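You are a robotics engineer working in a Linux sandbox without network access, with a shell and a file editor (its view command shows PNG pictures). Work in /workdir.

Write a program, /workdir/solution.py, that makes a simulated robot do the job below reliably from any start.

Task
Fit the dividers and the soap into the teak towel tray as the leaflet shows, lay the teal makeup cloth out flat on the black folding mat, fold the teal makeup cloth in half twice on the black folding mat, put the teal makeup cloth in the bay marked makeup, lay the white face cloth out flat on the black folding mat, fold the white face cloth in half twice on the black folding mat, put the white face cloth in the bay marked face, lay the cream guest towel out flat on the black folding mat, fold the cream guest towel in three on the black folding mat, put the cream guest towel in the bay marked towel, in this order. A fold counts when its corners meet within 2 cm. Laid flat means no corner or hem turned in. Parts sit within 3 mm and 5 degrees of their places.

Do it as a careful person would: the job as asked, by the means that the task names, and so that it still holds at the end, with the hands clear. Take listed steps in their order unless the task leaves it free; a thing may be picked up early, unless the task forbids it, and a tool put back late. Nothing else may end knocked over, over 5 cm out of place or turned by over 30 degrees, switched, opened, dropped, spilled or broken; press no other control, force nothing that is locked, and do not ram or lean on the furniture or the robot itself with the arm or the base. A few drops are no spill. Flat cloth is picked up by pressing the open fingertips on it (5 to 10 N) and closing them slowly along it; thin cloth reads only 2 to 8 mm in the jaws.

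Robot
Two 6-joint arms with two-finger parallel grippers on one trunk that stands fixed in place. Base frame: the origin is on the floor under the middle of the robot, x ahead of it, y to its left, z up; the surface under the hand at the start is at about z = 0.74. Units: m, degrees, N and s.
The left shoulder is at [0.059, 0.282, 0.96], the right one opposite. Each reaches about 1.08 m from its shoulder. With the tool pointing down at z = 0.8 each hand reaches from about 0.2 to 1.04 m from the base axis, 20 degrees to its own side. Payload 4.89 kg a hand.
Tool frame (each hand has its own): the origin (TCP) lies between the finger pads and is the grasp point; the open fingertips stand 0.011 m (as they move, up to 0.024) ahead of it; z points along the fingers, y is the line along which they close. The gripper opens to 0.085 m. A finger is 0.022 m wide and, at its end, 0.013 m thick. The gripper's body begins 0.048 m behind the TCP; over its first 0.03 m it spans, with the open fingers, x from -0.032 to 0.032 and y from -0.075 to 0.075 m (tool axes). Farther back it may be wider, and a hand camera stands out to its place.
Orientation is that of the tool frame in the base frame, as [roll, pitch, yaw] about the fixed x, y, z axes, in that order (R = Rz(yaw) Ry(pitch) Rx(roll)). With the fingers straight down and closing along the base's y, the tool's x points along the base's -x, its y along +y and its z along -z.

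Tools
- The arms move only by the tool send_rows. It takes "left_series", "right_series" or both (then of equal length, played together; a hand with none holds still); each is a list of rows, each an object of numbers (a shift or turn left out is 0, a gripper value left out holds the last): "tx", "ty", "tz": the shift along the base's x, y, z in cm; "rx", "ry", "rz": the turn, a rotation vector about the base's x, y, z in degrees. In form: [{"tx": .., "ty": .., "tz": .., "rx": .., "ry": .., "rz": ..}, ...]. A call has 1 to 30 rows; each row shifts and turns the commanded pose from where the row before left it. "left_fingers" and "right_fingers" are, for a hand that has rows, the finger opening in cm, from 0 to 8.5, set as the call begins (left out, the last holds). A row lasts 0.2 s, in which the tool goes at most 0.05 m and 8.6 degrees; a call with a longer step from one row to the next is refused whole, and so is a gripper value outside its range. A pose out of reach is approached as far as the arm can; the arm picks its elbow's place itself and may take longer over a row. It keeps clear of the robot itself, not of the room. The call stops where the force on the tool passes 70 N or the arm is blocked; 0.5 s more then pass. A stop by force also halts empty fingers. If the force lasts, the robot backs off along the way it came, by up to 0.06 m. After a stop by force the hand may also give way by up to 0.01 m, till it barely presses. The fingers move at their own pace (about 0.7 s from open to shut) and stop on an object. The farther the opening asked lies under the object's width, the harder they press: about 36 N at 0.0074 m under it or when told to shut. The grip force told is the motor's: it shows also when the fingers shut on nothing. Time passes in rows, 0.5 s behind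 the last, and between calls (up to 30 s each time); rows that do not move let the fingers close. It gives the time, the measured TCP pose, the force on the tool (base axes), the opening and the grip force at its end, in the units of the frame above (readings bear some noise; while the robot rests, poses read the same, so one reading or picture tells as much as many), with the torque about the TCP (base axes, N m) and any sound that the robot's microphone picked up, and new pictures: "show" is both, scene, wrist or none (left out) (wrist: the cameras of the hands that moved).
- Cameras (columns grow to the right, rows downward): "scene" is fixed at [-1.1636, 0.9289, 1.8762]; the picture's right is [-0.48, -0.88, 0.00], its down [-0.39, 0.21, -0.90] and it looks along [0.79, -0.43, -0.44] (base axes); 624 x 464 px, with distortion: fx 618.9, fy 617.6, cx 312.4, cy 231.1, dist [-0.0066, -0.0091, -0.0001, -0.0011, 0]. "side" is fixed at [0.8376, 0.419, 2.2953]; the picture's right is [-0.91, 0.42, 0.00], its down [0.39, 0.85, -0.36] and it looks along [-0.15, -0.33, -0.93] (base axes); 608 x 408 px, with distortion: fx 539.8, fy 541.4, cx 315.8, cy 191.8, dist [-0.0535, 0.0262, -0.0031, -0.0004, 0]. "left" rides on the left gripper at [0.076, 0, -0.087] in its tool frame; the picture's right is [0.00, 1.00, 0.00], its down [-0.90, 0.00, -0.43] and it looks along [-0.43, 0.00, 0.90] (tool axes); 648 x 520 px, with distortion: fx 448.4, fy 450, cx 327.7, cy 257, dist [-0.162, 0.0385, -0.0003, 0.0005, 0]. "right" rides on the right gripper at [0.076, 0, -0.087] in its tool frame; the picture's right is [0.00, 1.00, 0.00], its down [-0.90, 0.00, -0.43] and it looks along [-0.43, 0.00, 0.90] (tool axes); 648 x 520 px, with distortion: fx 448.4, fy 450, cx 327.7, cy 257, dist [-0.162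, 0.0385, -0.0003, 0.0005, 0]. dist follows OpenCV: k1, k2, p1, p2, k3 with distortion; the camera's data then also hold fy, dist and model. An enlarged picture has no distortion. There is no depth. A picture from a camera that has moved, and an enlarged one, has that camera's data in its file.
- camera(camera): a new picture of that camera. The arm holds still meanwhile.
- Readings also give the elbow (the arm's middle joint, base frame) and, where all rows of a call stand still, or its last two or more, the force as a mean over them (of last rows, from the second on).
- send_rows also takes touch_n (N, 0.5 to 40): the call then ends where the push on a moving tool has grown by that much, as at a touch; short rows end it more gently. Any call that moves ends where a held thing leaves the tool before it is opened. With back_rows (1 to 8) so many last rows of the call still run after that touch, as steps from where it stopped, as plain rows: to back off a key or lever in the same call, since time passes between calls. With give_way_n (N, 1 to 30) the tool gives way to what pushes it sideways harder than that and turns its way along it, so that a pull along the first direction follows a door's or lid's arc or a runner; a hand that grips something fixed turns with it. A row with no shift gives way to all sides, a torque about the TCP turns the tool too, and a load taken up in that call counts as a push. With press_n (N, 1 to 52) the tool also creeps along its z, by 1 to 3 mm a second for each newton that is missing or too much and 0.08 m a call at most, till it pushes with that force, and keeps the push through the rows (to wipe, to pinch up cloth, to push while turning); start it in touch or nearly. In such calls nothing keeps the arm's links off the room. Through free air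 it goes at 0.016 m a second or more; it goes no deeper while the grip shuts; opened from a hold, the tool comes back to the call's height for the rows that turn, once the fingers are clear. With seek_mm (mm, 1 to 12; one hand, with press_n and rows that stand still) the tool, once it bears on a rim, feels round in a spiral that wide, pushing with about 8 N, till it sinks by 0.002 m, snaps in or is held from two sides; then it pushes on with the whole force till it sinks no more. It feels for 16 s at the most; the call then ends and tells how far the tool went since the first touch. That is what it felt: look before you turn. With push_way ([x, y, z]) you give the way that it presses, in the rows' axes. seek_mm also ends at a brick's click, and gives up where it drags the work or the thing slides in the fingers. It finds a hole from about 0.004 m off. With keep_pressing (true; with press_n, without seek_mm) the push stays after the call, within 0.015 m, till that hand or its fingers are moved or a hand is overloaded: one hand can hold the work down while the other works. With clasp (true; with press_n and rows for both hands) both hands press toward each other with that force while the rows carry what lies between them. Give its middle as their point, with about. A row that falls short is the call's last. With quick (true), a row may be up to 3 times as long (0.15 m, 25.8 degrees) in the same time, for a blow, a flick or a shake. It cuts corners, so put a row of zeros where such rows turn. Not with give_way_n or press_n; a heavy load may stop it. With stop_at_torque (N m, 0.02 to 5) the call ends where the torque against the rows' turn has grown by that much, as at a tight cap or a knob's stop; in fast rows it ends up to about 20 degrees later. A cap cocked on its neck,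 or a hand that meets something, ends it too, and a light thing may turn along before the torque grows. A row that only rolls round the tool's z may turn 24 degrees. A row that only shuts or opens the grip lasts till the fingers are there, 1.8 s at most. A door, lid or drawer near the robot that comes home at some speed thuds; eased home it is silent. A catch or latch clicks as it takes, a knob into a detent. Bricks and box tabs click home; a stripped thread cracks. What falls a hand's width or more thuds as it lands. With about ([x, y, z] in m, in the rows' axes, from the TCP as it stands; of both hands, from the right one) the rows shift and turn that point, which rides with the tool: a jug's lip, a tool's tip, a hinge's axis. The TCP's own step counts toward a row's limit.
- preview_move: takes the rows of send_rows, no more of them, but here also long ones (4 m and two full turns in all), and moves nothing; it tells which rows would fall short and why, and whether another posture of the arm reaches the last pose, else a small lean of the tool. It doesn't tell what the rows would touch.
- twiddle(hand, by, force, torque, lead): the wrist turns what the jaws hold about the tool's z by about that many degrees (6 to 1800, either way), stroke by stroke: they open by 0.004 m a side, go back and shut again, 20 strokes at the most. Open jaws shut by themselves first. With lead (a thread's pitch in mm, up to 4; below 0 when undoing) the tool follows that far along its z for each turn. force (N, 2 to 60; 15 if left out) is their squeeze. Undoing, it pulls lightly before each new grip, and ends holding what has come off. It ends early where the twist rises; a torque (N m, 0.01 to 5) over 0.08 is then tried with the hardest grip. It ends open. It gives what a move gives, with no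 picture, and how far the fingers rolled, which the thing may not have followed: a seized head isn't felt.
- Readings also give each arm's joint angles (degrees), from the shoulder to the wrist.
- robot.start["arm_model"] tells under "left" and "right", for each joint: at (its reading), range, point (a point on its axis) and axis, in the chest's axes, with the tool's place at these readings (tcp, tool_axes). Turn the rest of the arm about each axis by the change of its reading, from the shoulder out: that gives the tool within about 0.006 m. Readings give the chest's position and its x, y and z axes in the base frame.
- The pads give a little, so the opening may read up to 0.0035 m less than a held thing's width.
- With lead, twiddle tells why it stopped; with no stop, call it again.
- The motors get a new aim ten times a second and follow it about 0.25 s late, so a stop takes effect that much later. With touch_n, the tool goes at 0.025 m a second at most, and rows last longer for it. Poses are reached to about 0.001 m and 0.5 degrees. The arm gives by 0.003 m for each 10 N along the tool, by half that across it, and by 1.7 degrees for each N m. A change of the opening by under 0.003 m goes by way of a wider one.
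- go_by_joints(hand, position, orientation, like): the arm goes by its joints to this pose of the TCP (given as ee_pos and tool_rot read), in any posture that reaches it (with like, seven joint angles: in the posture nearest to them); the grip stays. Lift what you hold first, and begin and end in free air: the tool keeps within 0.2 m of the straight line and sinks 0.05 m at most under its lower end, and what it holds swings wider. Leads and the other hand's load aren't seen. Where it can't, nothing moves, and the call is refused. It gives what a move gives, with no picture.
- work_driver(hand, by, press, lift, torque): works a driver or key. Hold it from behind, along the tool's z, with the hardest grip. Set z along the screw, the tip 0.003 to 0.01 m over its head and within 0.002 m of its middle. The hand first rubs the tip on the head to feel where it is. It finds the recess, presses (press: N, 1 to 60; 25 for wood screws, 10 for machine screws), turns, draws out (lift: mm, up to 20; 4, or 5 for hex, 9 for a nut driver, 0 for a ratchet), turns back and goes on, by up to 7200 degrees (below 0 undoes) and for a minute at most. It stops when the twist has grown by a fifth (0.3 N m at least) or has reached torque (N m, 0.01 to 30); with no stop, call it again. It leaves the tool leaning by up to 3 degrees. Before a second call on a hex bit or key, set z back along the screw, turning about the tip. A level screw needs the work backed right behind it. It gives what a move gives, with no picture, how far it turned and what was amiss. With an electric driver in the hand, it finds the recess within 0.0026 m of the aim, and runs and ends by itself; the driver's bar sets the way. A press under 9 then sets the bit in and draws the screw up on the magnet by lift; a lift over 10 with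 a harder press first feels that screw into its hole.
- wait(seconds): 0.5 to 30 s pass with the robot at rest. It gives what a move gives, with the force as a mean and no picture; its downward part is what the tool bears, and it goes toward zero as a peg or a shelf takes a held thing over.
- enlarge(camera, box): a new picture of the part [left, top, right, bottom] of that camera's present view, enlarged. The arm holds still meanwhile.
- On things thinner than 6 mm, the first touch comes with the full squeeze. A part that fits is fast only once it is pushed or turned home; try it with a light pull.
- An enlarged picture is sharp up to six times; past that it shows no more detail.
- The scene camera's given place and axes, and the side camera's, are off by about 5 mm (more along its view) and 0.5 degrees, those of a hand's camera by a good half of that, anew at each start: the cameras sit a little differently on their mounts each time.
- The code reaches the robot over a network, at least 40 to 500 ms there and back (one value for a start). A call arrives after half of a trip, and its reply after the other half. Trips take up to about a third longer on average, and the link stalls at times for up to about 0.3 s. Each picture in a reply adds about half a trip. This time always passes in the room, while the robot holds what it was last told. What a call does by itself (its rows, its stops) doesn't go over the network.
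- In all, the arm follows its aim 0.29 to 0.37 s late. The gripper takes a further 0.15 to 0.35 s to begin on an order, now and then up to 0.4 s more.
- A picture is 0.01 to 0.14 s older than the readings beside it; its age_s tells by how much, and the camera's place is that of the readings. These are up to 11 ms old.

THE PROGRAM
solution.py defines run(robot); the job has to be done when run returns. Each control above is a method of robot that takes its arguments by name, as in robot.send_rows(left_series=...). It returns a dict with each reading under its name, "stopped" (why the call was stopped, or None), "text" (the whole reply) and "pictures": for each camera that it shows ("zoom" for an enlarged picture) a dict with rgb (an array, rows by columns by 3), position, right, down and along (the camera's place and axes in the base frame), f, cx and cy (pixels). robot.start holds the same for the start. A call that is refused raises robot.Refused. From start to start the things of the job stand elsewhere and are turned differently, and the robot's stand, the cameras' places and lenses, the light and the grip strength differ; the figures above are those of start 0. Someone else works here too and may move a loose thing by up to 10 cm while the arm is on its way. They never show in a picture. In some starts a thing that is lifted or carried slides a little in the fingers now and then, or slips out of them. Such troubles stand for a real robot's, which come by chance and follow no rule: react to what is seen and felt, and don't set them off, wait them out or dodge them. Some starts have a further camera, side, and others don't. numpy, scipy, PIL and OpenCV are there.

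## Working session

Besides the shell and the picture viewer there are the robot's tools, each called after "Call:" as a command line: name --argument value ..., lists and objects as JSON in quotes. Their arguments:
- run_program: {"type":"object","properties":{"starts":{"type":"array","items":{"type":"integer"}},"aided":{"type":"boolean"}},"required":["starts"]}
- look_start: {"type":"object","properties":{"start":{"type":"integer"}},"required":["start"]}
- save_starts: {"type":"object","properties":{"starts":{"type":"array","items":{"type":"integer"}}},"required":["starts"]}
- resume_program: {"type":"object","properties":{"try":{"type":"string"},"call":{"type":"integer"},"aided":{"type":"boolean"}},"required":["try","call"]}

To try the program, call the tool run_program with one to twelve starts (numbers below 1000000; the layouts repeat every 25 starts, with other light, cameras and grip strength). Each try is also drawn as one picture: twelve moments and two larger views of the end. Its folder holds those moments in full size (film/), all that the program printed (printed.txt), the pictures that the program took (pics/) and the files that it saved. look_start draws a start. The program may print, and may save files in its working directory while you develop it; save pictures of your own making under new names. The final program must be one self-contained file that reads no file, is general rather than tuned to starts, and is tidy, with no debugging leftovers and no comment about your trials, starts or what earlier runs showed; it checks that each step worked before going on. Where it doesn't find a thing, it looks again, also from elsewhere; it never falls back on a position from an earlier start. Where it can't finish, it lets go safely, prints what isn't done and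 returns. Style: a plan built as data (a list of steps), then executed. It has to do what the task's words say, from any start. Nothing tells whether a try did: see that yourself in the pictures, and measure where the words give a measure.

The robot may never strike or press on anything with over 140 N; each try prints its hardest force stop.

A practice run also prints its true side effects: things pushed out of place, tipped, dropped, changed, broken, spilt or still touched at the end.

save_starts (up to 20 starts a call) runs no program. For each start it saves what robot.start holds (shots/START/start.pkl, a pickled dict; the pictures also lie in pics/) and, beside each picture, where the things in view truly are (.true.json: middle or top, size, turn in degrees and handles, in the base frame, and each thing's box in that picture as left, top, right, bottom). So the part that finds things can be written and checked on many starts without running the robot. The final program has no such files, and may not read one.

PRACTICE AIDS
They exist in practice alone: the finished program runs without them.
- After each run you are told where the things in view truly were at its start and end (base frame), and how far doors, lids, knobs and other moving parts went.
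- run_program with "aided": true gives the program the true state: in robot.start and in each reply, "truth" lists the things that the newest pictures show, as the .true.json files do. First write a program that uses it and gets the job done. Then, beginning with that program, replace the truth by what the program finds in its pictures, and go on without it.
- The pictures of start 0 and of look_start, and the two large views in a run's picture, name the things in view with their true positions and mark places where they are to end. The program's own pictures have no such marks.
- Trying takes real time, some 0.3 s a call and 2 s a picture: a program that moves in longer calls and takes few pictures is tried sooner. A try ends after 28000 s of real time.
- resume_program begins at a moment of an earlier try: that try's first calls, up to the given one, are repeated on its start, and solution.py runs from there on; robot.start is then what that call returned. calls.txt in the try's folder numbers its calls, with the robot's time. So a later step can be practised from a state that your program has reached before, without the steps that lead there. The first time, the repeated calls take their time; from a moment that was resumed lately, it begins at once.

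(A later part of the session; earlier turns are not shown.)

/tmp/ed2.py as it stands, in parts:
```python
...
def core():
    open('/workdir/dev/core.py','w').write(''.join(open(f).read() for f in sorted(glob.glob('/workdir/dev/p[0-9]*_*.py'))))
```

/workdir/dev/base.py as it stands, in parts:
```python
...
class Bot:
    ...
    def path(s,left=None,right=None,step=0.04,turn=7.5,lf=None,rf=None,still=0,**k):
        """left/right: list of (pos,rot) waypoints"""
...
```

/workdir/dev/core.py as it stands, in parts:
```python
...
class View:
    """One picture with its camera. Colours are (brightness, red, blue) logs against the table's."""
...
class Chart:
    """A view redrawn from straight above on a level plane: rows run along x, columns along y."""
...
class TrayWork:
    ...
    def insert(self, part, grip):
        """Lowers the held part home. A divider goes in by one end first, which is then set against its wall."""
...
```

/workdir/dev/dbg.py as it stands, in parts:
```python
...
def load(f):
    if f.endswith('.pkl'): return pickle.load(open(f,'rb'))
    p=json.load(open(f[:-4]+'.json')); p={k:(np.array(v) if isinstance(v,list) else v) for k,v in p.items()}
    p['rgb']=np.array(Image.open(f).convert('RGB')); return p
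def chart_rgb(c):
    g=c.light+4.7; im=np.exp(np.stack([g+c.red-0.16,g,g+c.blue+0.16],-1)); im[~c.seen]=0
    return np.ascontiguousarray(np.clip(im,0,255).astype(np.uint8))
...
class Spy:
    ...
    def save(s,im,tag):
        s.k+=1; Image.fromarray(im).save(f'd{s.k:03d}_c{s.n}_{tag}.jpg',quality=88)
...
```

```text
truly, at the end (base frame, m): long divider middle [0.685, -0.352, 0.769], turned 180.0 degrees; short divider middle [0.685, -0.274, 0.769], turned -90.0 degrees; green bath soap middle [0.535, -0.444, 0.761], turned -90.0 degrees; teal makeup cloth middle [0.782, -0.272, 0.751]; black folding mat top [0.645, 0.03, 0.743], turned -90.0 degrees; bay marked makeup top [0.776, -0.273, 0.746], turned -90.0 degrees; white face cloth middle [0.596, -0.271, 0.756]; bay marked face top [0.594, -0.273, 0.746], turned -90.0 degrees; cream guest towel middle [0.638, 0.046, 0.747]; bay marked towel top [0.716, -0.431, 0.746], turned -90.0 degrees; teak towel tray middle [0.685, -0.349, 0.766], turned -90.0 degrees
s rounded by 4, 6, 1, 4 mm, 97 % of its area)
379 s, done: fold the teal makeup cloth in half (sides 252, 125, 246, 125 mm)
406 s, failed: fold the teal makeup cloth in half again: its ends are -146, -27 mm apart and its sides 197, 120, 135, 148 mm
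527 s, done: lay the teal makeup cloth out flat (5 moves, sides 244, 247, 245, 246 mm, corners rounded by 1, 2, 2, 1 mm, 97 % of its area)
559 s, done: fold the teal makeup cloth in half (sides 246, 122, 247, 126 mm)
597 s, done: fold the teal makeup cloth in half again (ends -9, -3 mm apart after 1 slides, sides 124, 126, 126, 124 mm, layers 6 mm apart)
635 s, done: put the teal makeup cloth in its bay (sides 123, 122, 118, 120 mm, layers 11 mm apart)
772 s, done: lay the white face cloth out flat (4 moves, sides 247, 243, 243, 247 mm, corners rounded by 3, 0, 5, 5 mm, 96 % of its area)
810 s, done: fold the white face cloth in half (sides 243, 126, 247, 121 mm)
841 s, failed: fold the white face cloth in half again: its ends are 66, 60 mm apart and its sides 104, 120, 88, 124 mm
944 s, done: lay the white face cloth out flat (4 moves, sides 242, 245, 242, 244 mm, corners rounded by 0, 4, 3, 2 mm, 96 % of its area)
977 s, done: fold the white face cloth in half (sides 239, 113, 245, 119 mm)
1015 s, done: fold the white face cloth in half again (ends -7, -1 mm apart after 1 slides, sides 115, 123, 125, 123 mm, layers 0 mm apart)
1054 s, failed: put the white face cloth in its bay: it has not stayed neatly folded (sides 136, 109, 92, 143 mm, layers 0 mm apart)
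1294 s, done: lay the white face cloth out flat (9 moves, sides 248, 246, 244, 244 mm, corners rounded by 4, 1, 3, 9 mm, 97 % of its area)
1324 s, done: fold the white face cloth in half (sides 253, 120, 246, 126 mm)
1355 s, failed: fold the white face cloth in half again: its ends are 60, 65 mm apart and its sides 139, 134, 87, 123 mm
1619 s, done: lay the white face cloth out flat (9 moves, sides 243, 242, 247, 241 mm, corners rounded by 7, 0, 3, 4 mm, 95 % of its area)
1652 s, done: fold the white face cloth in half (sides 249, 123, 252, 118 mm)
1700 s, done: fold the white face cloth in half again (ends 8, 9 mm apart after 2 slides, sides 138, 119, 137, 130 mm, layers 0 mm apart)
1738 s, done: put the white face cloth in its bay (sides 118, 132, 137, 114 mm, layers 0 mm apart)
Stopping: the job has taken too long
Not done: lay the cream guest towel out flat; fold the cream guest towel in three; put the cream guest towel in its bay; take the hands clear

start 57: the program ran to its end; ended at 2252 s after 1010 calls; force stops 0; side effects: none; picture: runs/026_start57/film.png
truly, at the start (base frame, m): long divider middle [0.872, -0.356, 0.767], turned -84.0 degrees; short divider middle [0.837, -0.337, 0.767], turned -84.0 degrees; green bath soap middle [0.826, -0.032, 0.755], turned 64.0 degrees; teal makeup cloth middle [0.482, 0.301, 0.762]; black folding mat top [0.545, -0.02, 0.743], turned -90.0 degrees; bay marked makeup top [0.679, -0.324, 0.746], turned -90.0 degrees; white face cloth middle [0.743, 0.357, 0.757]; bay marked face top [0.497, -0.324, 0.746], turned -90.0 degrees; cream guest towel middle [0.834, 0.099, 0.758]; bay marked towel top [0.619, -0.482, 0.746], turned -90.0 degrees; teak towel tray middle [0.588, -0.4, 0.766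], turned -90.0 degrees; slotted beech block middle [0.849, -0.278, 0.75], turned -84.0 degrees; slotted beech block middle [0.861, -0.392, 0.75], turned -84.0 degrees
truly, at the end (base frame, m): long divider middle [0.585, -0.402, 0.769], turned 180.0 degrees; short divider middle [0.585, -0.323, 0.769], turned -90.0 degrees; green bath soap middle [0.434, -0.494, 0.761], turned 90.0 degrees; teal makeup cloth middle [0.676, -0.321, 0.755]; black folding mat top [0.545, -0.02, 0.743], turned -90.0 degrees; bay marked makeup top [0.676, -0.323, 0.746], turned -90.0 degrees; white face cloth middle [0.483, -0.001, 0.748]; bay marked face top [0.494, -0.323, 0.746], turned -90.0 degrees; cream guest towel middle [0.834, 0.099, 0.758]; bay marked towel top [0.616, -0.481, 0.746], turned -90.0 degrees; teak towel tray middle [0.585, -0.399, 0.766], turned -90.0 degrees
e teal makeup cloth out flat (10 moves, sides 247, 249, 242, 243 mm, corners rounded by 3, 9, 1, 3 mm, 96 % of its area)
687 s, done: fold the teal makeup cloth in half (sides 250, 126, 240, 120 mm)
719 s, failed: fold the teal makeup cloth in half again: its ends are 67, 55 mm apart and its sides 149, 114, 130, 133 mm
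952 s, done: lay the teal makeup cloth out flat (9 moves, sides 246, 249, 239, 246 mm, corners rounded by 0, 5, 1, 10 mm, 96 % of its area)
992 s, done: fold the teal makeup cloth in half (sides 247, 124, 241, 126 mm)
1045 s, failed: fold the teal makeup cloth in half again: it is not neatly folded (sides 123, 124, 132, 126 mm, layers 25 mm apart)
1352 s, done: lay the teal makeup cloth out flat (11 moves, sides 246, 237, 240, 248 mm, corners rounded by 5, 2, 2, 5 mm, 95 % of its area)
1393 s, done: fold the teal makeup cloth in half (sides 255, 123, 248, 121 mm)
1451 s, failed: fold the teal makeup cloth in half again: it is not neatly folded (sides 127, 127, 127, 119 mm, layers 28 mm apart)
1590 s, done: lay the teal makeup cloth out flat (4 moves, sides 241, 245, 244, 237 mm, corners rounded by 2, 4, 1, 8 mm, 94 % of its area)
1630 s, done: fold the teal makeup cloth in half (sides 249, 129, 241, 119 mm)
1674 s, failed: fold the teal makeup cloth in half again: its ends are -7, 34 mm apart and its sides 119, 127, 160, 127 mm
1800 s, done: lay the teal makeup cloth out flat (5 moves, sides 246, 239, 241, 247 mm, corners rounded by 4, 1, 2, 3 mm, 96 % of its area)
1842 s, done: fold the teal makeup cloth in half (sides 247, 122, 248, 124 mm)
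1887 s, done: fold the teal makeup cloth in half again (ends -7, -1 mm apart after 1 slides, sides 126, 127, 119, 123 mm, layers 2 mm apart)
1926 s, done: put the teal makeup cloth in its bay (sides 122, 122, 123, 121 mm, layers 10 mm apart)
2141 s, done: lay the white face cloth out flat (8 moves, sides 247, 245, 241, 244 mm, corners rounded by 6, 2, 3, 6 mm, 96 % of its area)
2184 s, done: fold the white face cloth in half (sides 247, 121, 255, 124 mm)
2245 s, failed: fold the white face cloth in half again: it is not neatly folded (sides 137, 122, 142, 127 mm, layers 0 mm apart)
Stopping: the job has taken too long
Not done: lay the white face cloth out flat; fold the white face cloth in half; fold the white face cloth in half again; put the white face cloth in its bay; lay the cream guest towel out flat; fold the cream guest towel in three; put the cream guest towel in its bay; take the hands clear

start 58: the program ran to its end; ended at 2212 s after 973 calls; force stops 0; side effects: none; picture: runs/026_start58/film.png
truly, at the start (base frame, m): long divider middle [0.9, -0.46, 0.767], turned -95.0 degrees; short divider middle [0.869, -0.435, 0.767], turned -95.0 degrees; green bath soap middle [0.809, -0.155, 0.755], turned -113.0 degrees; teal makeup cloth middle [0.607, 0.222, 0.759]; black folding mat top [0.595, -0.07, 0.743], turned -90.0 degrees; bay marked makeup top [0.729, -0.374, 0.746], turned -90.0 degrees; white face cloth middle [0.788, 0.325, 0.758]; bay marked face top [0.547, -0.374, 0.746], turned -90.0 degrees; cream guest towel middle [0.853, 0.076, 0.761]; bay marked towel top [0.669, -0.532, 0.746], turned -90.0 degrees; teak towel tray middle [0.638, -0.45, 0.766], turned -90.0 degrees
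truly, at the end (base frame, m): long divider middle [0.636, -0.452, 0.769], turned 180.0 degrees; short divider middle [0.636, -0.372, 0.769], turned -90.0 degrees; green bath soap middle [0.485, -0.545, 0.761], turned -90.0 degrees; teal makeup cloth middle [0.732, -0.367, 0.758]; black folding mat top [0.595, -0.07, 0.743], turned -90.0 degrees; bay marked makeup top [0.727, -0.373, 0.746], turned -90.0 degrees; white face cloth middle [0.578, -0.018, 0.749]; cream guest towel middle [0.853, 0.076, 0.761]; bay marked towel top [0.667, -0.531, 0.746], turned -90.0 degrees; teak towel tray middle [0.636, -0.449, 0.766], turned -90.0 degrees
 the teal makeup cloth out flat (13 moves, sides 248, 248, 239, 237 mm, corners rounded by 8, 2, 6, 2 mm, 95 % of its area)
549 s, done: fold the teal makeup cloth in half (sides 244, 126, 245, 123 mm)
586 s, failed: fold the teal makeup cloth in half again: it is not neatly folded (sides 122, 123, 120, 126 mm, layers 25 mm apart)
   stopped in row 17 (left hand): the held thing left the tool; the commanded pose is now the measured one
804 s, done: lay the teal makeup cloth out flat (8 moves, sides 245, 240, 241, 242 mm, corners rounded by 4, 3, 8, 6 mm, 94 % of its area)
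836 s, done: fold the teal makeup cloth in half (sides 246, 123, 256, 116 mm)
864 s, failed: fold the teal makeup cloth in half again: its ends are 10, 48 mm apart and its sides 119, 126, 180, 129 mm
1103 s, done: lay the teal makeup cloth out flat (9 moves, sides 241, 245, 242, 246 mm, corners rounded by 7, 4, 8, 1 mm, 95 % of its area)
1137 s, failed: fold the teal makeup cloth in half: folded once, its sides are 242, 119, 255, 109 mm
1431 s, done: lay the teal makeup cloth out flat (10 moves, sides 246, 249, 237, 240 mm, corners rounded by 5, 3, 5, 6 mm, 95 % of its area)
1470 s, done: fold the teal makeup cloth in half (sides 249, 118, 241, 123 mm)
1523 s, failed: fold the teal makeup cloth in half again: it is not neatly folded (sides 143, 125, 121, 123 mm, layers 17 mm apart)
1658 s, done: lay the teal makeup cloth out flat (5 moves, sides 247, 246, 245, 243 mm, corners rounded by 1, 5, 1, 8 mm, 96 % of its area)
1690 s, done: fold the teal makeup cloth in half (sides 256, 121, 250, 114 mm)
1727 s, failed: fold the teal makeup cloth in half again: its ends are 56, 56 mm apart and its sides 78, 122, 135, 132 mm
1890 s, done: lay the teal makeup cloth out flat (6 moves, sides 240, 248, 247, 247 mm, corners rounded by 7, 5, 7, 1 mm, 96 % of its area)
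1923 s, done: fold the teal makeup cloth in half (sides 251, 125, 244, 123 mm)
1962 s, done: fold the teal makeup cloth in half again (ends 7, -5 mm apart after 1 slides, sides 127, 125, 127, 121 mm, layers 17 mm apart)
2002 s, done: put the teal makeup cloth in its bay (sides 113, 122, 119, 126 mm, layers 0 mm apart)
Stopping: the job has taken too long
Not done: lay the white face cloth out flat; fold the white face cloth in half; fold the white face cloth in half again; put the white face cloth in its bay; lay the cream guest towel out flat; fold the cream guest towel in three; put the cream guest towel in its bay; take the hands clear

start 59: the program ran to its end; ended at 2236 s after 939 calls; force stops 0; side effects: none; picture: runs/026_start59/film.png
truly, at the start (base frame, m): long divider middle [0.945, -0.203, 0.767], turned -88.0 degrees; short divider middle [0.911, -0.181, 0.767], turned -88.0 degrees; green bath soap middle [0.923, 0.038, 0.755], turned 105.0 degrees; teal makeup cloth middle [0.593, 0.381, 0.763]; black folding mat top [0.645, 0.08, 0.743], turned -90.0 degrees; bay marked makeup top [0.779, -0.224, 0.746], turned -90.0 degrees; white face cloth middle [0.789, 0.493, 0.757]; bay marked face top [0.597, -0.224, 0.746], turned -90.0 degrees; cream guest towel middle [0.902, 0.222, 0.757]; bay marked towel top [0.719, -0.382, 0.746], turned -90.0 degrees
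truly, at the end (base frame, m): long divider middle [0.689, -0.302, 0.769], turned 180.0 degrees; short divider middle [0.688, -0.222, 0.769], turned -90.0 degrees; green bath soap middle [0.538, -0.396, 0.761], turned 90.0 degrees; teal makeup cloth middle [0.64, 0.06, 0.748]; black folding mat top [0.645, 0.08, 0.743], turned -90.0 degrees; bay marked makeup top [0.779, -0.223, 0.746], turned -90.0 degrees; white face cloth middle [0.789, 0.493, 0.757]; bay marked face top [0.597, -0.223, 0.746], turned -90.0 degrees; cream guest towel middle [0.902, 0.222, 0.757]; bay marked towel top [0.719, -0.381, 0.746], turned -90.0 degrees; teak towel tray middle [0.688, -0.299, 0.766], turned -90.0 degrees; slotted beech block middle [0.93, -0.123, 0.75], turned -88.0 degrees
ers
216 s, done: fit the soap
333 s, done: lay the teal makeup cloth out flat (4 moves, sides 248, 245, 246, 244 mm, corners rounded by 6, 3, 7, 3 mm, 97 % of its area)
372 s, done: fold the teal makeup cloth in half (sides 252, 125, 248, 123 mm)
405 s, failed: fold the teal makeup cloth in half again: its ends are 57, 60 mm apart and its sides 127, 134, 62, 137 mm
557 s, done: lay the teal makeup cloth out flat (5 moves, sides 247, 246, 246, 238 mm, corners rounded by 2, 6, 2, 0 mm, 96 % of its area)
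603 s, done: fold the teal makeup cloth in half (sides 245, 123, 250, 123 mm)
652 s, failed: fold the teal makeup cloth in half again: stopped in row 2 (left hand): the held thing left the tool; the commanded pose is now the measured one
658 s, failed: fold the teal makeup cloth in half again: folded once, its sides are 125, 123, 125, 129 mm
842 s, done: lay the teal makeup cloth out flat (6 moves, sides 244, 244, 242, 243 mm, corners rounded by 2, 1, 7, 1 mm, 96 % of its area)
882 s, done: fold the teal makeup cloth in half (sides 253, 123, 240, 117 mm)
911 s, failed: fold the teal makeup cloth in half again: its ends are 48, 1 mm apart and its sides 205, 116, 94, 162 mm
1581 s, done: lay the teal makeup cloth out flat (27 moves, sides 249, 250, 242, 239 mm, corners rounded by 4, 6, 2, 11 mm, 96 % of its area)
1621 s, done: fold the teal makeup cloth in half (sides 248, 122, 246, 119 mm)
1654 s, failed: fold the teal makeup cloth in half again: its ends are 55, 21 mm apart and its sides 145, 117, 91, 140 mm
1942 s, done: lay the teal makeup cloth out flat (11 moves, sides 240, 235, 245, 249 mm, corners rounded by 9, 7, 5, 4 mm, 94 % of its area)
1984 s, done: fold the teal makeup cloth in half (sides 243, 120, 247, 127 mm)
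2038 s, failed: fold the teal makeup cloth in half again: its ends are 32, -6 mm apart and its sides 163, 136, 126, 131 mm
2190 s, done: lay the teal makeup cloth out flat (5 moves, sides 245, 244, 247, 247 mm, corners rounded by 6, 5, 4, 3 mm, 97 % of its area)
2230 s, done: fold the teal makeup cloth in half (sides 247, 123, 250, 122 mm)
Stopping: the job has taken too long
Not done: fold the teal makeup cloth in half again; put the teal makeup cloth in its bay; lay the white face cloth out flat; fold the white face cloth in half; fold the white face cloth in half again; put the white face cloth in its bay; lay the cream guest towel out flat; fold the cream guest towel in three; put the cream guest towel in its bay; take the hands clear

start 60: the program ran to its end; ended at 1660 s after 669 calls; force stops 0; side effects: none; picture: runs/026_start60/film.png
truly, at the start (base frame, m): long divider middle [0.966, -0.299, 0.767], turned -92.0 degrees; short divider middle [0.933, -0.275, 0.767], turned -92.0 degrees; green bath soap middle [0.89, -0.102, 0.755], turned -3.0 degrees; teal makeup cloth middle [0.594, 0.327, 0.765]; black folding mat top [0.645, -0.02, 0.743], turned -90.0 degrees; bay marked makeup top [0.779, -0.324, 0.746], turned -90.0 degrees; white face cloth middle [0.815, 0.369, 0.755]; bay marked face top [0.597, -0.324, 0.746], turned -90.0 degrees; cream guest towel middle [0.945, 0.051, 0.763]; bay marked towel top [0.719, -0.482, 0.746], turned -90.0 degrees; teak towel tray middle [0.688, -0.4, 0.766], turned -90.0 degrees
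truly, at the end (base frame, m): long divider middle [0.688, -0.4, 0.769], turned 180.0 degrees; short divider middle [0.688, -0.321, 0.769], turned -90.0 degrees; green bath soap middle [0.537, -0.491, 0.761], turned -91.0 degrees; teal makeup cloth middle [0.786, -0.324, 0.755]; black folding mat top [0.645, -0.02, 0.743], turned -90.0 degrees; bay marked makeup top [0.779, -0.322, 0.746], turned -90.0 degrees; white face cloth middle [0.603, -0.318, 0.752]; bay marked face top [0.597, -0.321, 0.746], turned -90.0 degrees; cream guest towel middle [0.716, -0.472, 0.754]; bay marked towel top [0.718, -0.479, 0.746], turned -90.0 degrees; teak towel tray middle [0.687, -0.397, 0.766], turned -90.0 degrees
30 s, done: find the mat and calibrate the hand cameras
92 s, done: fit the long divider
146 s, done: fit the short divider
188 s, done: fit the soap
494 s, done: lay the teal makeup cloth out flat (10 moves, sides 245, 250, 243, 240 mm, corners rounded by 4, 4, 5, 1 mm, 96 % of its area)
540 s, done: fold the teal makeup cloth in half (sides 248, 125, 244, 110 mm)
580 s, failed: fold the teal makeup cloth in half again: its ends are 36, 64 mm apart and its sides 115, 106, 148, 140 mm
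916 s, done: lay the teal makeup cloth out flat (11 moves, sides 245, 241, 246, 248 mm, corners rounded by 3, 10, 3, 6 mm, 96 % of its area)
964 s, done: fold the teal makeup cloth in half (sides 252, 126, 242, 122 mm)
1030 s, done: fold the teal makeup cloth in half again (ends -1, 7 mm apart after 2 slides, sides 123, 129, 130, 125 mm, layers 0 mm apart)
1085 s, done: put the teal makeup cloth in its bay (sides 112, 124, 122, 123 mm, layers 17 mm apart)
1198 s, done: lay the white face cloth out flat (3 moves, sides 243, 246, 247, 240 mm, corners rounded by 2, 2, 6, 3 mm, 96 % of its area)
1245 s, done: fold the white face cloth in half (sides 249, 123, 249, 125 mm)
1314 s, done: fold the white face cloth in half again (ends 10, 2 mm apart after 2 slides, sides 133, 134, 114, 125 mm, layers 9 mm apart)
1357 s, done: put the white face cloth in its bay (sides 122, 133, 110, 118 mm, layers 9 mm apart)
1556 s, done: lay the cream guest towel out flat (7 moves, sides 246, 322, 242, 315 mm, corners rounded by 9, 2, 3, 6 mm, 96 % of its area)
1597 s, done: fold the cream guest towel in three (sides 250, 109, 246, 109 mm, layers 12 mm apart)
1656 s, done: put the cream guest towel in its bay (sides 228, 110, 228, 104 mm, layers 0 mm apart)
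1660 s, done: take the hands clear

start 61: the program ran to its end; ended at 1702 s after 681 calls; force stops 3, the hardest at 70 N; side effects: none; picture: runs/026_start61/film.png
truly, at the start (base frame, m): long divider middle [0.793, -0.446, 0.767], turned -96.0 degrees; short divider middle [0.762, -0.42, 0.767], turned -96.0 degrees; green bath soap middle [0.728, -0.086, 0.755], turned 26.0 degrees; teal makeup cloth middle [0.46, 0.266, 0.76]; black folding mat top [0.495, -0.07, 0.743], turned -90.0 degrees; bay marked makeup top [0.629, -0.374, 0.746], turned -90.0 degrees; white face cloth middle [0.692, 0.322, 0.757]; bay marked face top [0.447, -0.374, 0.746], turned -90.0 degrees; cream guest towel middle [0.764, 0.028, 0.759]; bay marked towel top [0.569, -0.532, 0.746], turned -90.0 degrees; teak towel tray middle [0.538, -0.45, 0.766], turned -90.0 degrees; slotted beech block middle [0.786, -0.365, 0.75], turned -96.0 degrees; slotted beech block middle [0.774, -0.479, 0.75], turned -96.0 degrees
truly, at the end (base frame, m): long divider middle [0.536, -0.451, 0.769], turned 180.0 degrees; short divider middle [0.536, -0.372, 0.769], turned -90.0 degrees; green bath soap middle [0.386, -0.543, 0.761], turned 91.0 degrees; teal makeup cloth middle [0.627, -0.369, 0.752]; black folding mat top [0.495, -0.07, 0.743], turned -90.0 degrees; bay marked makeup top [0.627, -0.371, 0.746], turned -90.0 degrees; white face cloth middle [0.489, -0.038, 0.745]; bay marked face top [0.445, -0.371, 0.746], turned -90.0 degrees; cream guest towel middle [0.764, 0.028, 0.759]; bay marked towel top [0.567, -0.529, 0.746], turned -90.0 degrees; teak towel tray middle [0.536, -0.447, 0.766], turned -90.0 degrees
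21 s, done: find the mat and calibrate the hand cameras
76 s, done: fit the long divider
125 s, done: fit the short divider
162 s, done: fit the soap
241 s, done: lay the teal makeup cloth out flat (3 moves, sides 247, 239, 239, 249 mm, corners rounded by 5, 4, 1, 7 mm, 95 % of its area)
272 s, done: fold the teal makeup cloth in half (sides 244, 125, 247, 124 mm)
301 s, failed: fold the teal makeup cloth in half again: its ends are 46, 58 mm apart and its sides 136, 120, 145, 128 mm
   stopped in row 5 (right hand): the force on the tool passed its limit at 70 N (the readings are from after the stop); the commanded pose is now the measured one
621 s, done: lay the teal makeup cloth out flat (13 moves, sides 243, 243, 247, 249 mm, corners rounded by 5, 0, 5, 5 mm, 97 % of its area)
676 s, done: fold the teal makeup cloth in half (sides 249, 124, 254, 126 mm)
755 s, failed: fold the teal makeup cloth in half again: its ends are 15, -1 mm apart and its sides 139, 130, 126, 125 mm
   stopped in row 5 (right hand): the force on the tool passed its limit at 70 N (the readings are from after the stop); the commanded pose is now the measured one
1019 s, done: lay the teal makeup cloth out flat (8 moves, sides 246, 248, 243, 247 mm, corners rounded by 3, 5, 2, 4 mm, 98 % of its area)
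1061 s, done: fold the teal makeup cloth in half (sides 247, 122, 247, 126 mm)
1103 s, done: fold the teal makeup cloth in half again (ends -3, 9 mm apart after 1 slides, sides 126, 128, 128, 124 mm, layers 0 mm apart)
1155 s, done: put the teal makeup cloth in its bay (sides 120, 127, 131, 120 mm, layers 0 mm apart)
1340 s, done: lay the white face cloth out flat (4 moves, sides 248, 243, 247, 246 mm, corners rounded by 4, 3, 7, 2 mm, 98 % of its area)
1392 s, done: fold the white face cloth in half (sides 248, 125, 249, 124 mm)
1459 s, failed: fold the white face cloth in half again: its ends are -3, 29 mm apart and its sides 121, 128, 161, 126 mm
   stopped in row 4 (right hand): the force on the tool passed its limit at 70 N (the readings are from after the stop); the commanded pose is now the measured one
Stopping: the arms keep being held fast
Not done: lay the white face cloth out flat; fold the white face cloth in half; fold the white face cloth in half again; put the white face cloth in its bay; lay the cream guest towel out flat; fold the cream guest towel in three; put the cream guest towel in its bay; take the hands clear
```

```bash
cd /workdir; ls runs | tail -n 14; ls runs/026_start52 runs/026_start52/pics | head -40; head -c 1500 runs/026_start52/calls.txt; cat dev/dbg.py | head -120
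```

```text
025_start47
025_start48
026_start50
026_start51
026_start52
026_start53
026_start54
026_start55
026_start56
026_start57
026_start58
026_start59
026_start60
026_start61
runs/026_start52:
calls.txt
film
film.png
pics
printed.txt
solution.py

runs/026_start52/pics:
000_left.json
000_left.png
000_right.json
000_right.png
000_scene.json
000_scene.png
000_side.json
000_side.png
002_left.json
002_left.png
005_right.json
005_right.png
008_left.json
008_left.png
010_left.json
010_left.png
013_left.json
013_left.png
015_right.json
015_right.png
018_right.json
018_right.png
020_right.json
020_right.png
023_right.json
023_right.png
025_right.json
025_right.png
028_right.json
028_right.png
030_right.json
1 2.5 s send_rows
2 2.6 s camera
3 6.1 s send_rows
4 6.4 s camera
5 11.7 s send_rows
6 11.8 s camera
7 15.2 s send_rows
8 15.3 s camera
9 18.5 s send_rows
10 18.6 s camera
11 22.3 s send_rows
12 22.5 s camera
13 25.9 s send_rows
14 26.0 s camera
15 29.1 s send_rows
16 29.2 s camera
17 33.9 s send_rows
18 34.0 s camera
19 37.6 s send_rows
20 37.7 s camera
21 42.6 s send_rows
22 42.7 s camera
23 47.4 s send_rows
24 47.5 s camera
25 50.2 s send_rows
26 52.1 s send_rows
27 53.7 s send_rows
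28 55.3 s send_rows
29 59.5 s send_rows
30 60.6 s send_rows
31 61.8 s send_rows
32 63.0 s send_rows
33 64.4 s send_rows
34 68.6 s send_rows
35 70.0 s send_rows
36 71.3 s send_rows
37 73.2 s send_rows
38 76.6 s send_rows
39 77.8 s send_rows
40 79.6 s send_rows
41 82.9 s send_rows
42 84.0 s send_rows
43 86.5 s send_rows
44 86.6 s camera
45 89.3 s send_rows
46 89.4 s camera
47 92.3 s send_rows
48 92.4 s camera
49 96.1 s send_rows
50 96.2 s camera
51 98.1 s send_rows
52 100.1 s send_rows
53 101.5 s send_rows
54 103.1 s send_rows
55 105.9 s send_rows
56 107.0 s send_rows
57 108.2 s send_rows
58 109.6 s send_rows
59 113.3 s send_rows
60 114.8 s send_rows
61 116.2 s send_rows
62 119.6 s send_rows
63 122.7 s send_rows
64 123.9 s send_rows
65 125.1 s send_rows
66 128.4 s send_rows
67 129.6 s send_rows
68 132.1 s send_rows
69 132.2 s camera
70 135.4 s send_rows
71 135.5 s camera
72 139.1 s send_rows
73 139.2 s camera
74 141.4 s send_rows
75 141.5 s camera
76 143.5 s send_rows
77 145.5 s send_rows
78 147."""dev-only logging and pictures"""
import time, pickle, os, sys, numpy as np, cv2, json
from PIL import Image
def build(parts=None):
    import glob
    src=''.join(open(f).read() for f in sorted(glob.glob('/workdir/dev/p[0-9]*_*.py')))
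    return src
def load(f):
    if f.endswith('.pkl'): return pickle.load(open(f,'rb'))
    p=json.load(open(f[:-4]+'.json')); p={k:(np.array(v) if isinstance(v,list) else v) for k,v in p.items()}
    p['rgb']=np.array(Image.open(f).convert('RGB')); return p
def chart_rgb(c):
    g=c.light+4.7; im=np.exp(np.stack([g+c.red-0.16,g,g+c.blue+0.16],-1)); im[~c.seen]=0
    return np.ascontiguousarray(np.clip(im,0,255).astype(np.uint8))
def px(c,xy): return tuple(int(v) for v in np.round((np.asarray(xy)[:2]-c.origin)/c.cell)[::-1])
class Spy:
    def __init__(s,robot):
        s._r=robot; s.start=robot.start; s.Refused=robot.Refused; s.n=0; s.f=open('log.txt','w'); s.truth={}; s.k=0; s.t=0
        s._t(robot.start); s.t0=time.time()
    def _t(s,r):
        for t in r.get('truth') or []: s.truth[t['name']]=t
    def say(s,*a):
        with np.printoptions(precision=3,suppress=True,linewidth=200): print('#',*a,file=s.f,flush=True)
    def save(s,im,tag):
        s.k+=1; Image.fromarray(im).save(f'd{s.k:03d}_c{s.n}_{tag}.jpg',quality=88)
    def __getattr__(s,name):
        def f(**k):
            t=time.time(); r=getattr(s._r,name)(**k); s.n+=1; s._t(r)
            if 'time_s' in r and 'left_ee_pos' in r:
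                s.t=r['time_s']
                hs=[h for h in('left','right') if h+'_series' in k or k.get('hand')==h]
                note=' '.join(l for l in r['text'].split('\n') if not l.startswith(('time_s','left','right','chest','head')))
                if 'as much as was asked' in note: note='TOUCH'
                o={a:b for a,b in k.items() if 'series' not in a}
                print(s.n,f"t={r['time_s']} ({time.time()-t:.0f})",len(k.get('left_series',k.get('right_series',[]))),o or '',*[f"{h[0].upper()} {r[h+'_ee_pos']} {[round(v) for v in r[h+'_tool_rot']]} F{r[h+'_force']} w{r[h+'_grip_width']} g{r[h+'_grasp_force']}".replace(', ',',') for h in hs],note[:300],file=s.f,flush=True)
            else: print(s.n,name,k if name!='preview_move' else r['text'],file=s.f,flush=True)
            return r
        return f
TAG=['v']; LIMIT=[1e9]
def hook(core,spy):
    core.note=spy.say
    def draw(c,b,cloth=None,marks=(),tag=None):
        spy.save(render(core,c,b,cloth,marks),tag or TAG[0])
    core.draw=draw
def render(core,c,b,cloth=None,marks=()):
    im=chart_rgb(c)
    if b is not None:
        cv2.polylines(im,[np.array([px(c,p) for p in b.outline])],True,(255,0,0),1)
        if cloth is not None:
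            for k in core.corners_of(b):
                cv2.putText(im,f'{k.angle:.0f}',px(c,k.point),0,0.5,(255,255,0),1); cv2.circle(im,px(c,k.point),2,(255,255,0),-1)
            for h in core.hems_of(b,cloth)[:1]: cv2.line(im,px(c,h.start),px(c,h.end),(0,255,0) if h.full else (0,128,255),2)
    for m in marks: cv2.circle(im,px(c,m),4,(255,0,255),-1)
    return im

def guarded(spy,f):
    import traceback
    try: f()
    except Exception as e:
        spy.say('EXC',traceback.format_exc()); print('EXC',repr(e)[:200])
def keep(name,views):
    pickle.dump([(v.rgb,v.told,v.place,v.axes,v.focal,v.centre,v.dist) for v in views],open(name+'.pkl','wb'))
def views(core,f):
    out=[]
    for rgb,told,place,axes,focal,centre,dist in pickle.load(open(f,'rb')):
        v=core.View(dict(rgb=rgb,position=place,right=axes[0],down=axes[1],along=axes[2],f=focal[0],fy=focal[1],cx=centre[0],cy=centre[1],dist=dist)); out.append(v)
    return out
def layout():
    return int(os.getcwd().split('start')[-1].split('_')[0])
def count():
    n=int(open('/tmp/counter').read()); open('/tmp/counter','w').write(str(n+1)); return n
def snaps(core,spy,a,e):
    def scene(tag,p,half=0.14):
        c=spy.start['pictures']['scene']; d=np.asarray(p)-c['position']; z=d@c['along']
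        u,v=c['cx']+c['f']*(d@c['right'])/z,c['cy']+c['f']*(d@c['down'])/z; r=max(c['f']*half/z,20); H,W=c['rgb'].shape[:2]
        box=[int(max(0,u-r)),int(max(0,v-r*0.8)),int(min(W,u+r)),int(min(H,v+r*0.8))]
        try: spy.save(spy.enlarge(camera='scene',box=box)['pictures']['zoom']['rgb'],'Z'+tag)
        except Exception as x: spy.say('nozoom',repr(x)[:80])
    def snap(tag,*args):
        if tag is None: TAG[0]=args[0]; return
        if tag=='time':
            if spy.t>LIMIT[0]: raise TimeoutError('time')
            return
        if os.environ.get('FAKE'): return
        if tag=='truth':
            spy.say('TRUTH',[{k:v for k,v in t.items() if k!='box'} for n,t in spy.truth.items() if n in args or 'bay' in n]); return
        if tag=='short':
            try: spy.say('PREVIEW',spy._r.preview_move(**{k:v for k,v in args[0].items() if 'series' in k})['text'][:500].replace('\n',' '))
            except Exception as x: spy.say('nopreview',repr(x)[:80])
            return
        if tag=='hang' and TAG[0]!='fold1': return
        if tag=='inspect':
            mid,d=args; h='left' if mid[1]>0 else 'right'
            try: spy.save(e.view(h,mid,0.27,float(np.clip(core.heading(-d),-135,135)),core.MAT,52).rgb,'inspect')
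            except core.Trouble as x: spy.say('noinspect',x)
        elif tag=='bay':
            bay,cloth=args; v=e.view('right',bay,0.36,0,core.TRAY_FLOOR); c=core.Chart(v,bay,(0.24,0.36),core.TRAY_FLOOR+0.004)
            b=c.blobs(cloth.colour(c)&c.box(bay,cloth.bay_half+0.01),0.003); spy.save(render(core,c,b[0] if b else None),'bay'); scene('bay',np.append(bay,0.75),0.11 if cloth is not core.CREAM else 0.16)
        else:
            hs=[h for h in core.HANDS if a.aim[h][2]<0.99] or ['right']
            if tag=='open' and TAG[0]!='fold1': return
            scene(tag,np.mean([a.aim[h][:3] for h in hs],0)-(0,0,0.03 if 'hang' in tag else 0),0.17 if tag=='hang3' else 0.13)
            h=hs[0] if len(hs)==1 else 'right' if e.mat[1]<0.03 else 'left'
            if tag in('open','hang3'): spy.save(spy.camera(camera=h)['pictures'][h]['rgb'],'W'+tag)
    core.snap=snap
def picmap(d):
    import glob
    fs=[f for f in sorted(glob.glob(d+'/pics/*.png'),key=lambda f:int(os.path.basename(f).split('_')[0])) if f.endswith(('_left.png','_right.png')) and not os.path.basename(f).startswith('000')]
    ns=[int(l.split()[0]) for l in open(d+'/log.txt') if len(l.split())>1 and l.split()[1]=='camera']
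    return dict(zip(ns,fs))
```

```bash
cd /workdir; cat dev/driver025.txt
```

```text
import sys,os; sys.path.insert(0,'/workdir/dev')
import core,dbg,numpy as np,traceback
STARTS=[30,33,35,37,38,41,42,43,45,46,47,48]
VAR=[dict(FOLD_AIM=0.0,FOLD_HEIGHT=0.007,FOLD_STROKE=0.065,FOLD_TILT=0,SMOOTH=0.0085),
     dict(FOLD_AIM=0.0,FOLD_HEIGHT=0.0073,FOLD_STROKE=0.1,FOLD_TILT=0,SMOOTH=0.0075),
     dict(FOLD_AIM=0.0,FOLD_HEIGHT=0.0087,FOLD_STROKE=0.1,FOLD_TILT=0,SMOOTH=0.0075),
     dict(FOLD_AIM=0.008,FOLD_HEIGHT=0.0078,FOLD_STROKE=0.105,FOLD_TILT=6,SMOOTH=0.0085)]
def run(robot):
    spy=dbg.Spy(robot); dbg.hook(core,spy); n=dbg.layout(); k=[STARTS.index(n) if n in STARTS else n]
    core.TIME_LIMIT=860; core.TRIES=99; S={}
    def say(*a): print(*[str(x)[:60] for x in a]) if 'Stop' in a[0] else 0; spy.say('P',*a)
    core.print=say
    def snap(tag,*args):
        if tag is None: dbg.TAG[0]=args[0]; return
        if tag=='begin': S['a'],S['e'],S['t'],S['c']=args; S['c'].dice=np.random.default_rng(n+100); return
        if tag=='failed':
            if not isinstance(args[0],core.Trouble): spy.say('EXC',traceback.format_exc())
            return
        if os.environ.get('FAKE'): return
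        e=S['e']
        if tag=='inspect':
            h=S['c'].better_hand
            try: spy.save(e.view(h,args[1]-(0.04,0),0.22,-60*core.SIDE[h],core.MAT,42).rgb,'inspect')
            except core.Trouble as x: spy.say('noinspect',x)
    core.snap=snap
    W=core.ClothWork; half,lay,again=W.fold_in_half,W.lay_flat,W.fold_again
    def fold(w,cloth): dbg.TAG[0]='flat'; return half(w,cloth)
    def second(w,cloth):
        v=VAR[k[0]%len(VAR)]; core.__dict__.update(v); spy.say('VAR',v); n0=spy.n
        try: return again(w,cloth)
        finally: k[0]+=spy.n-n0>6
    def flat(w,cloth): dbg.TAG[0]='heap'; spy.say('CLOTH',cloth.name); return lay(w,cloth)
    W.fold_in_half,W.lay_flat,W.fold_again=fold,flat,second
    init=core.Sheet.__init__
    def lenient(s,b): init(s,b); s.turned=s.turned&False
    core.Sheet.__init__=lenient
    W.seen_flat=lambda w,cloth: core.Sheet(S['blob'])
    look=W.look
    def lk(w,*a): S['blob']=look(w,*a); return S['blob']
    W.look=lk
    plan=core.make_plan
    def mk(e,t,c):
        p=plan(e,t,c); cloth=core.WHITE if STARTS.index(n)%3==1 else core.TEAL
        def find(): t.find_tray()
        return p[:1]+[core.Step('tray',find)]+[core.Step(f'{i} {f.__name__}',lambda cl,i,f=f: f(cl),(cloth,i)) for i in range(9) for f in (c.lay_flat,c.fold_in_half,c.fold_again)]
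    if n not in STARTS: STARTS.append(n)
    core.make_plan=mk
    dbg.guarded(spy,lambda: core.run(spy))
```

```bash
mkdir -p /tmp/j && cd /tmp/j && cat > j1.py <<'EOF'
import sys,os,re,glob,json,pickle; sys.path.insert(0,'/workdir/dev')
import core,dbg,numpy as np,cv2
from PIL import Image
MATS={50:(.595,-.07),51:(.645,.28),52:(.645,-.22),54:(.645,-.07),55:(.645,-.07),56:(.645,.03),57:(.545,-.02),58:(.595,-.07),59:(.645,.08),60:(.645,-.02),61:(.495,-.07)}
def events(d):
    calls=[l.split() for l in open(d+'/calls.txt')]
    cams=[(int(c[0]),float(c[1])) for c in calls if c[3]=='camera']
    fs=[f for f in sorted(glob.glob(d+'/pics/*.png'),key=lambda f:int(os.path.basename(f).split('_')[0])) if not os.path.basename(f).startswith('000')]
    assert len(fs)==len(cams),(len(fs),len(cams))
    ev=[];t0=0
    for l in open(d+'/printed.txt'):
        m=re.match(r'(\d+) s, (done|failed): (.*)',l)
        if m:
            t=int(m[1]); ev.append((t0,t,m[2],m[3],[(f,n,tt) for f,(n,tt) in zip(fs,cams) if t0+0.6<tt<=t+0.6])); t0=t
    ev.append((t0,9999,'rest','',[(f,n,tt) for f,(n,tt) in zip(fs,cams) if t0+0.6<tt]))
    return ev
def chart(f,mid,half,z=0.745,cell=0.001):
    return core.Chart(core.View(dbg.load(f)),mid,half,z,cell)
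if __name__=='__main__':
    out=[]
    for s,m in MATS.items():
        for t0,t,res,txt,pics in events(f'/workdir/runs/026_start{s}'):
            if 'half again' in txt and len(pics)>1:
                mid=np.array(m)+(0,np.clip(0.4*(0.03-m[1]),-.03,.06))
                ims=[dbg.chart_rgb(chart(f,mid,(0.16,0.095)))[::-1,::-1] for f,n,tt in pics]
                out.append((s,t,res,txt,ims,pics))
    pickle.dump(out,open('again.pkl','wb')); print(len(out))
EOF
python j1.py; cat > j2.py <<'EOF'
import pickle,numpy as np,cv2,sys
from PIL import Image
out=pickle.load(open('again.pkl','rb'))
tiles=[]
for k,(s,t,res,txt,ims,pics) in enumerate(out):
    im=np.ascontiguousarray(ims[1][70:]); im=np.clip(im*(1.0 if 'white' in txt else 1.5),0,255).astype(np.uint8)
    cv2.putText(im,f'{k} s{s} {res[:4]} n{len(ims)}',(2,14),0,0.5,(255,255,0),1); tiles.append(im)
while len(tiles)%10: tiles.append(tiles[0]*0)
Image.fromarray(np.vstack([np.hstack(tiles[i:i+10]) for i in range(0,len(tiles),10)])).save('/workdir/v/a.png')
EOF
python j2.py
```

```text
50
```

View /workdir/v/a.png

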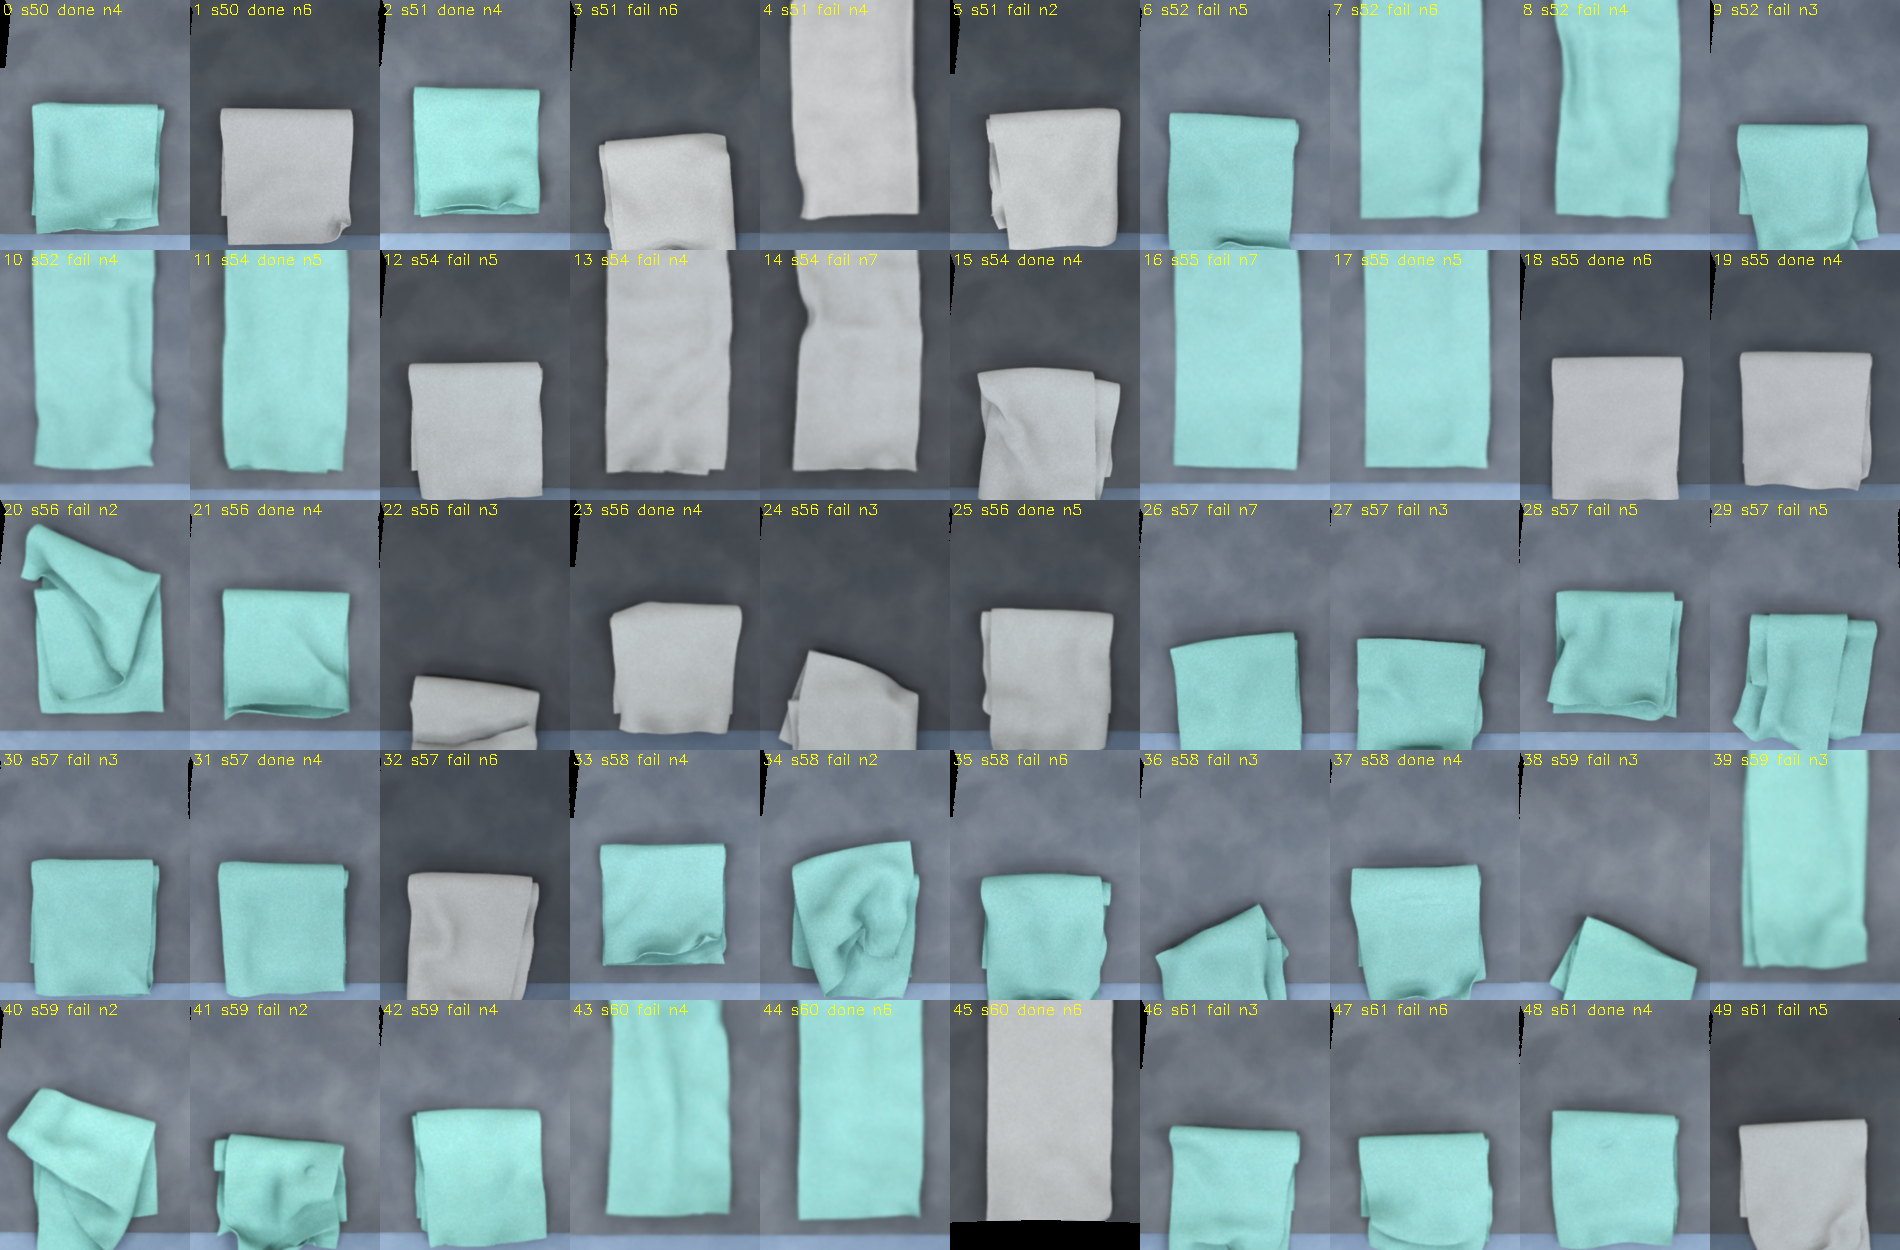

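```bash
cd /tmp/j && cat > j3.py <<'EOF'
import pickle,numpy as np,cv2,sys
from j1 import *
out=pickle.load(open('again.pkl','rb')); seqs=[]
for k,(s,t,res,txt,ims,pics) in enumerate(out):
    m=MATS[s]; mid=np.array(m)+(-0.085,np.clip(0.4*(0.03-m[1]),-.03,.06))
    keep=[p for p,q in zip(pics,pics[1:]+[(0,9999,0)]) if q[1]-p[1]>3 or q[1]==9999]
    row=[]
    for i,(f,n,tt) in enumerate(keep):
        im=dbg.chart_rgb(chart(f,mid,(0.13,0.09)))[::-1,::-1]; im=np.clip(im*(1.15 if 'white' in txt else 1.3),0,255).astype(np.uint8).copy()
        if i==0: cv2.putText(im,f'{k} s{s} {res[:4]}',(2,16),0,0.6,(255,0,0),2)
        row.append(im)
    seqs.append((k,res,txt,row))
pickle.dump(seqs,open('seqs.pkl','wb'))
EOF
python j3.py; cat > j4.py <<'EOF'
import pickle,numpy as np,cv2,sys
from PIL import Image
seqs=pickle.load(open('seqs.pkl','rb')); a,b=int(sys.argv[1]),int(sys.argv[2]); rows=[[]]
for k,res,txt,row in seqs[a:b]:
    row=[r[20:] if i else np.vstack([r[:20],r[40:]]) for i,r in enumerate(row)]
    if len(rows[-1])+len(row)>11: rows.append([])
    rows[-1]+=row
z=rows[0][0]*0
Image.fromarray(np.vstack([np.hstack(r+[z]*(11-len(r))) for r in rows])).save('/workdir/v/'+sys.argv[3]+'.png')
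EOF
python j4.py 0 20 a; python j4.py 20 50 b
```

```text
(no output)
```

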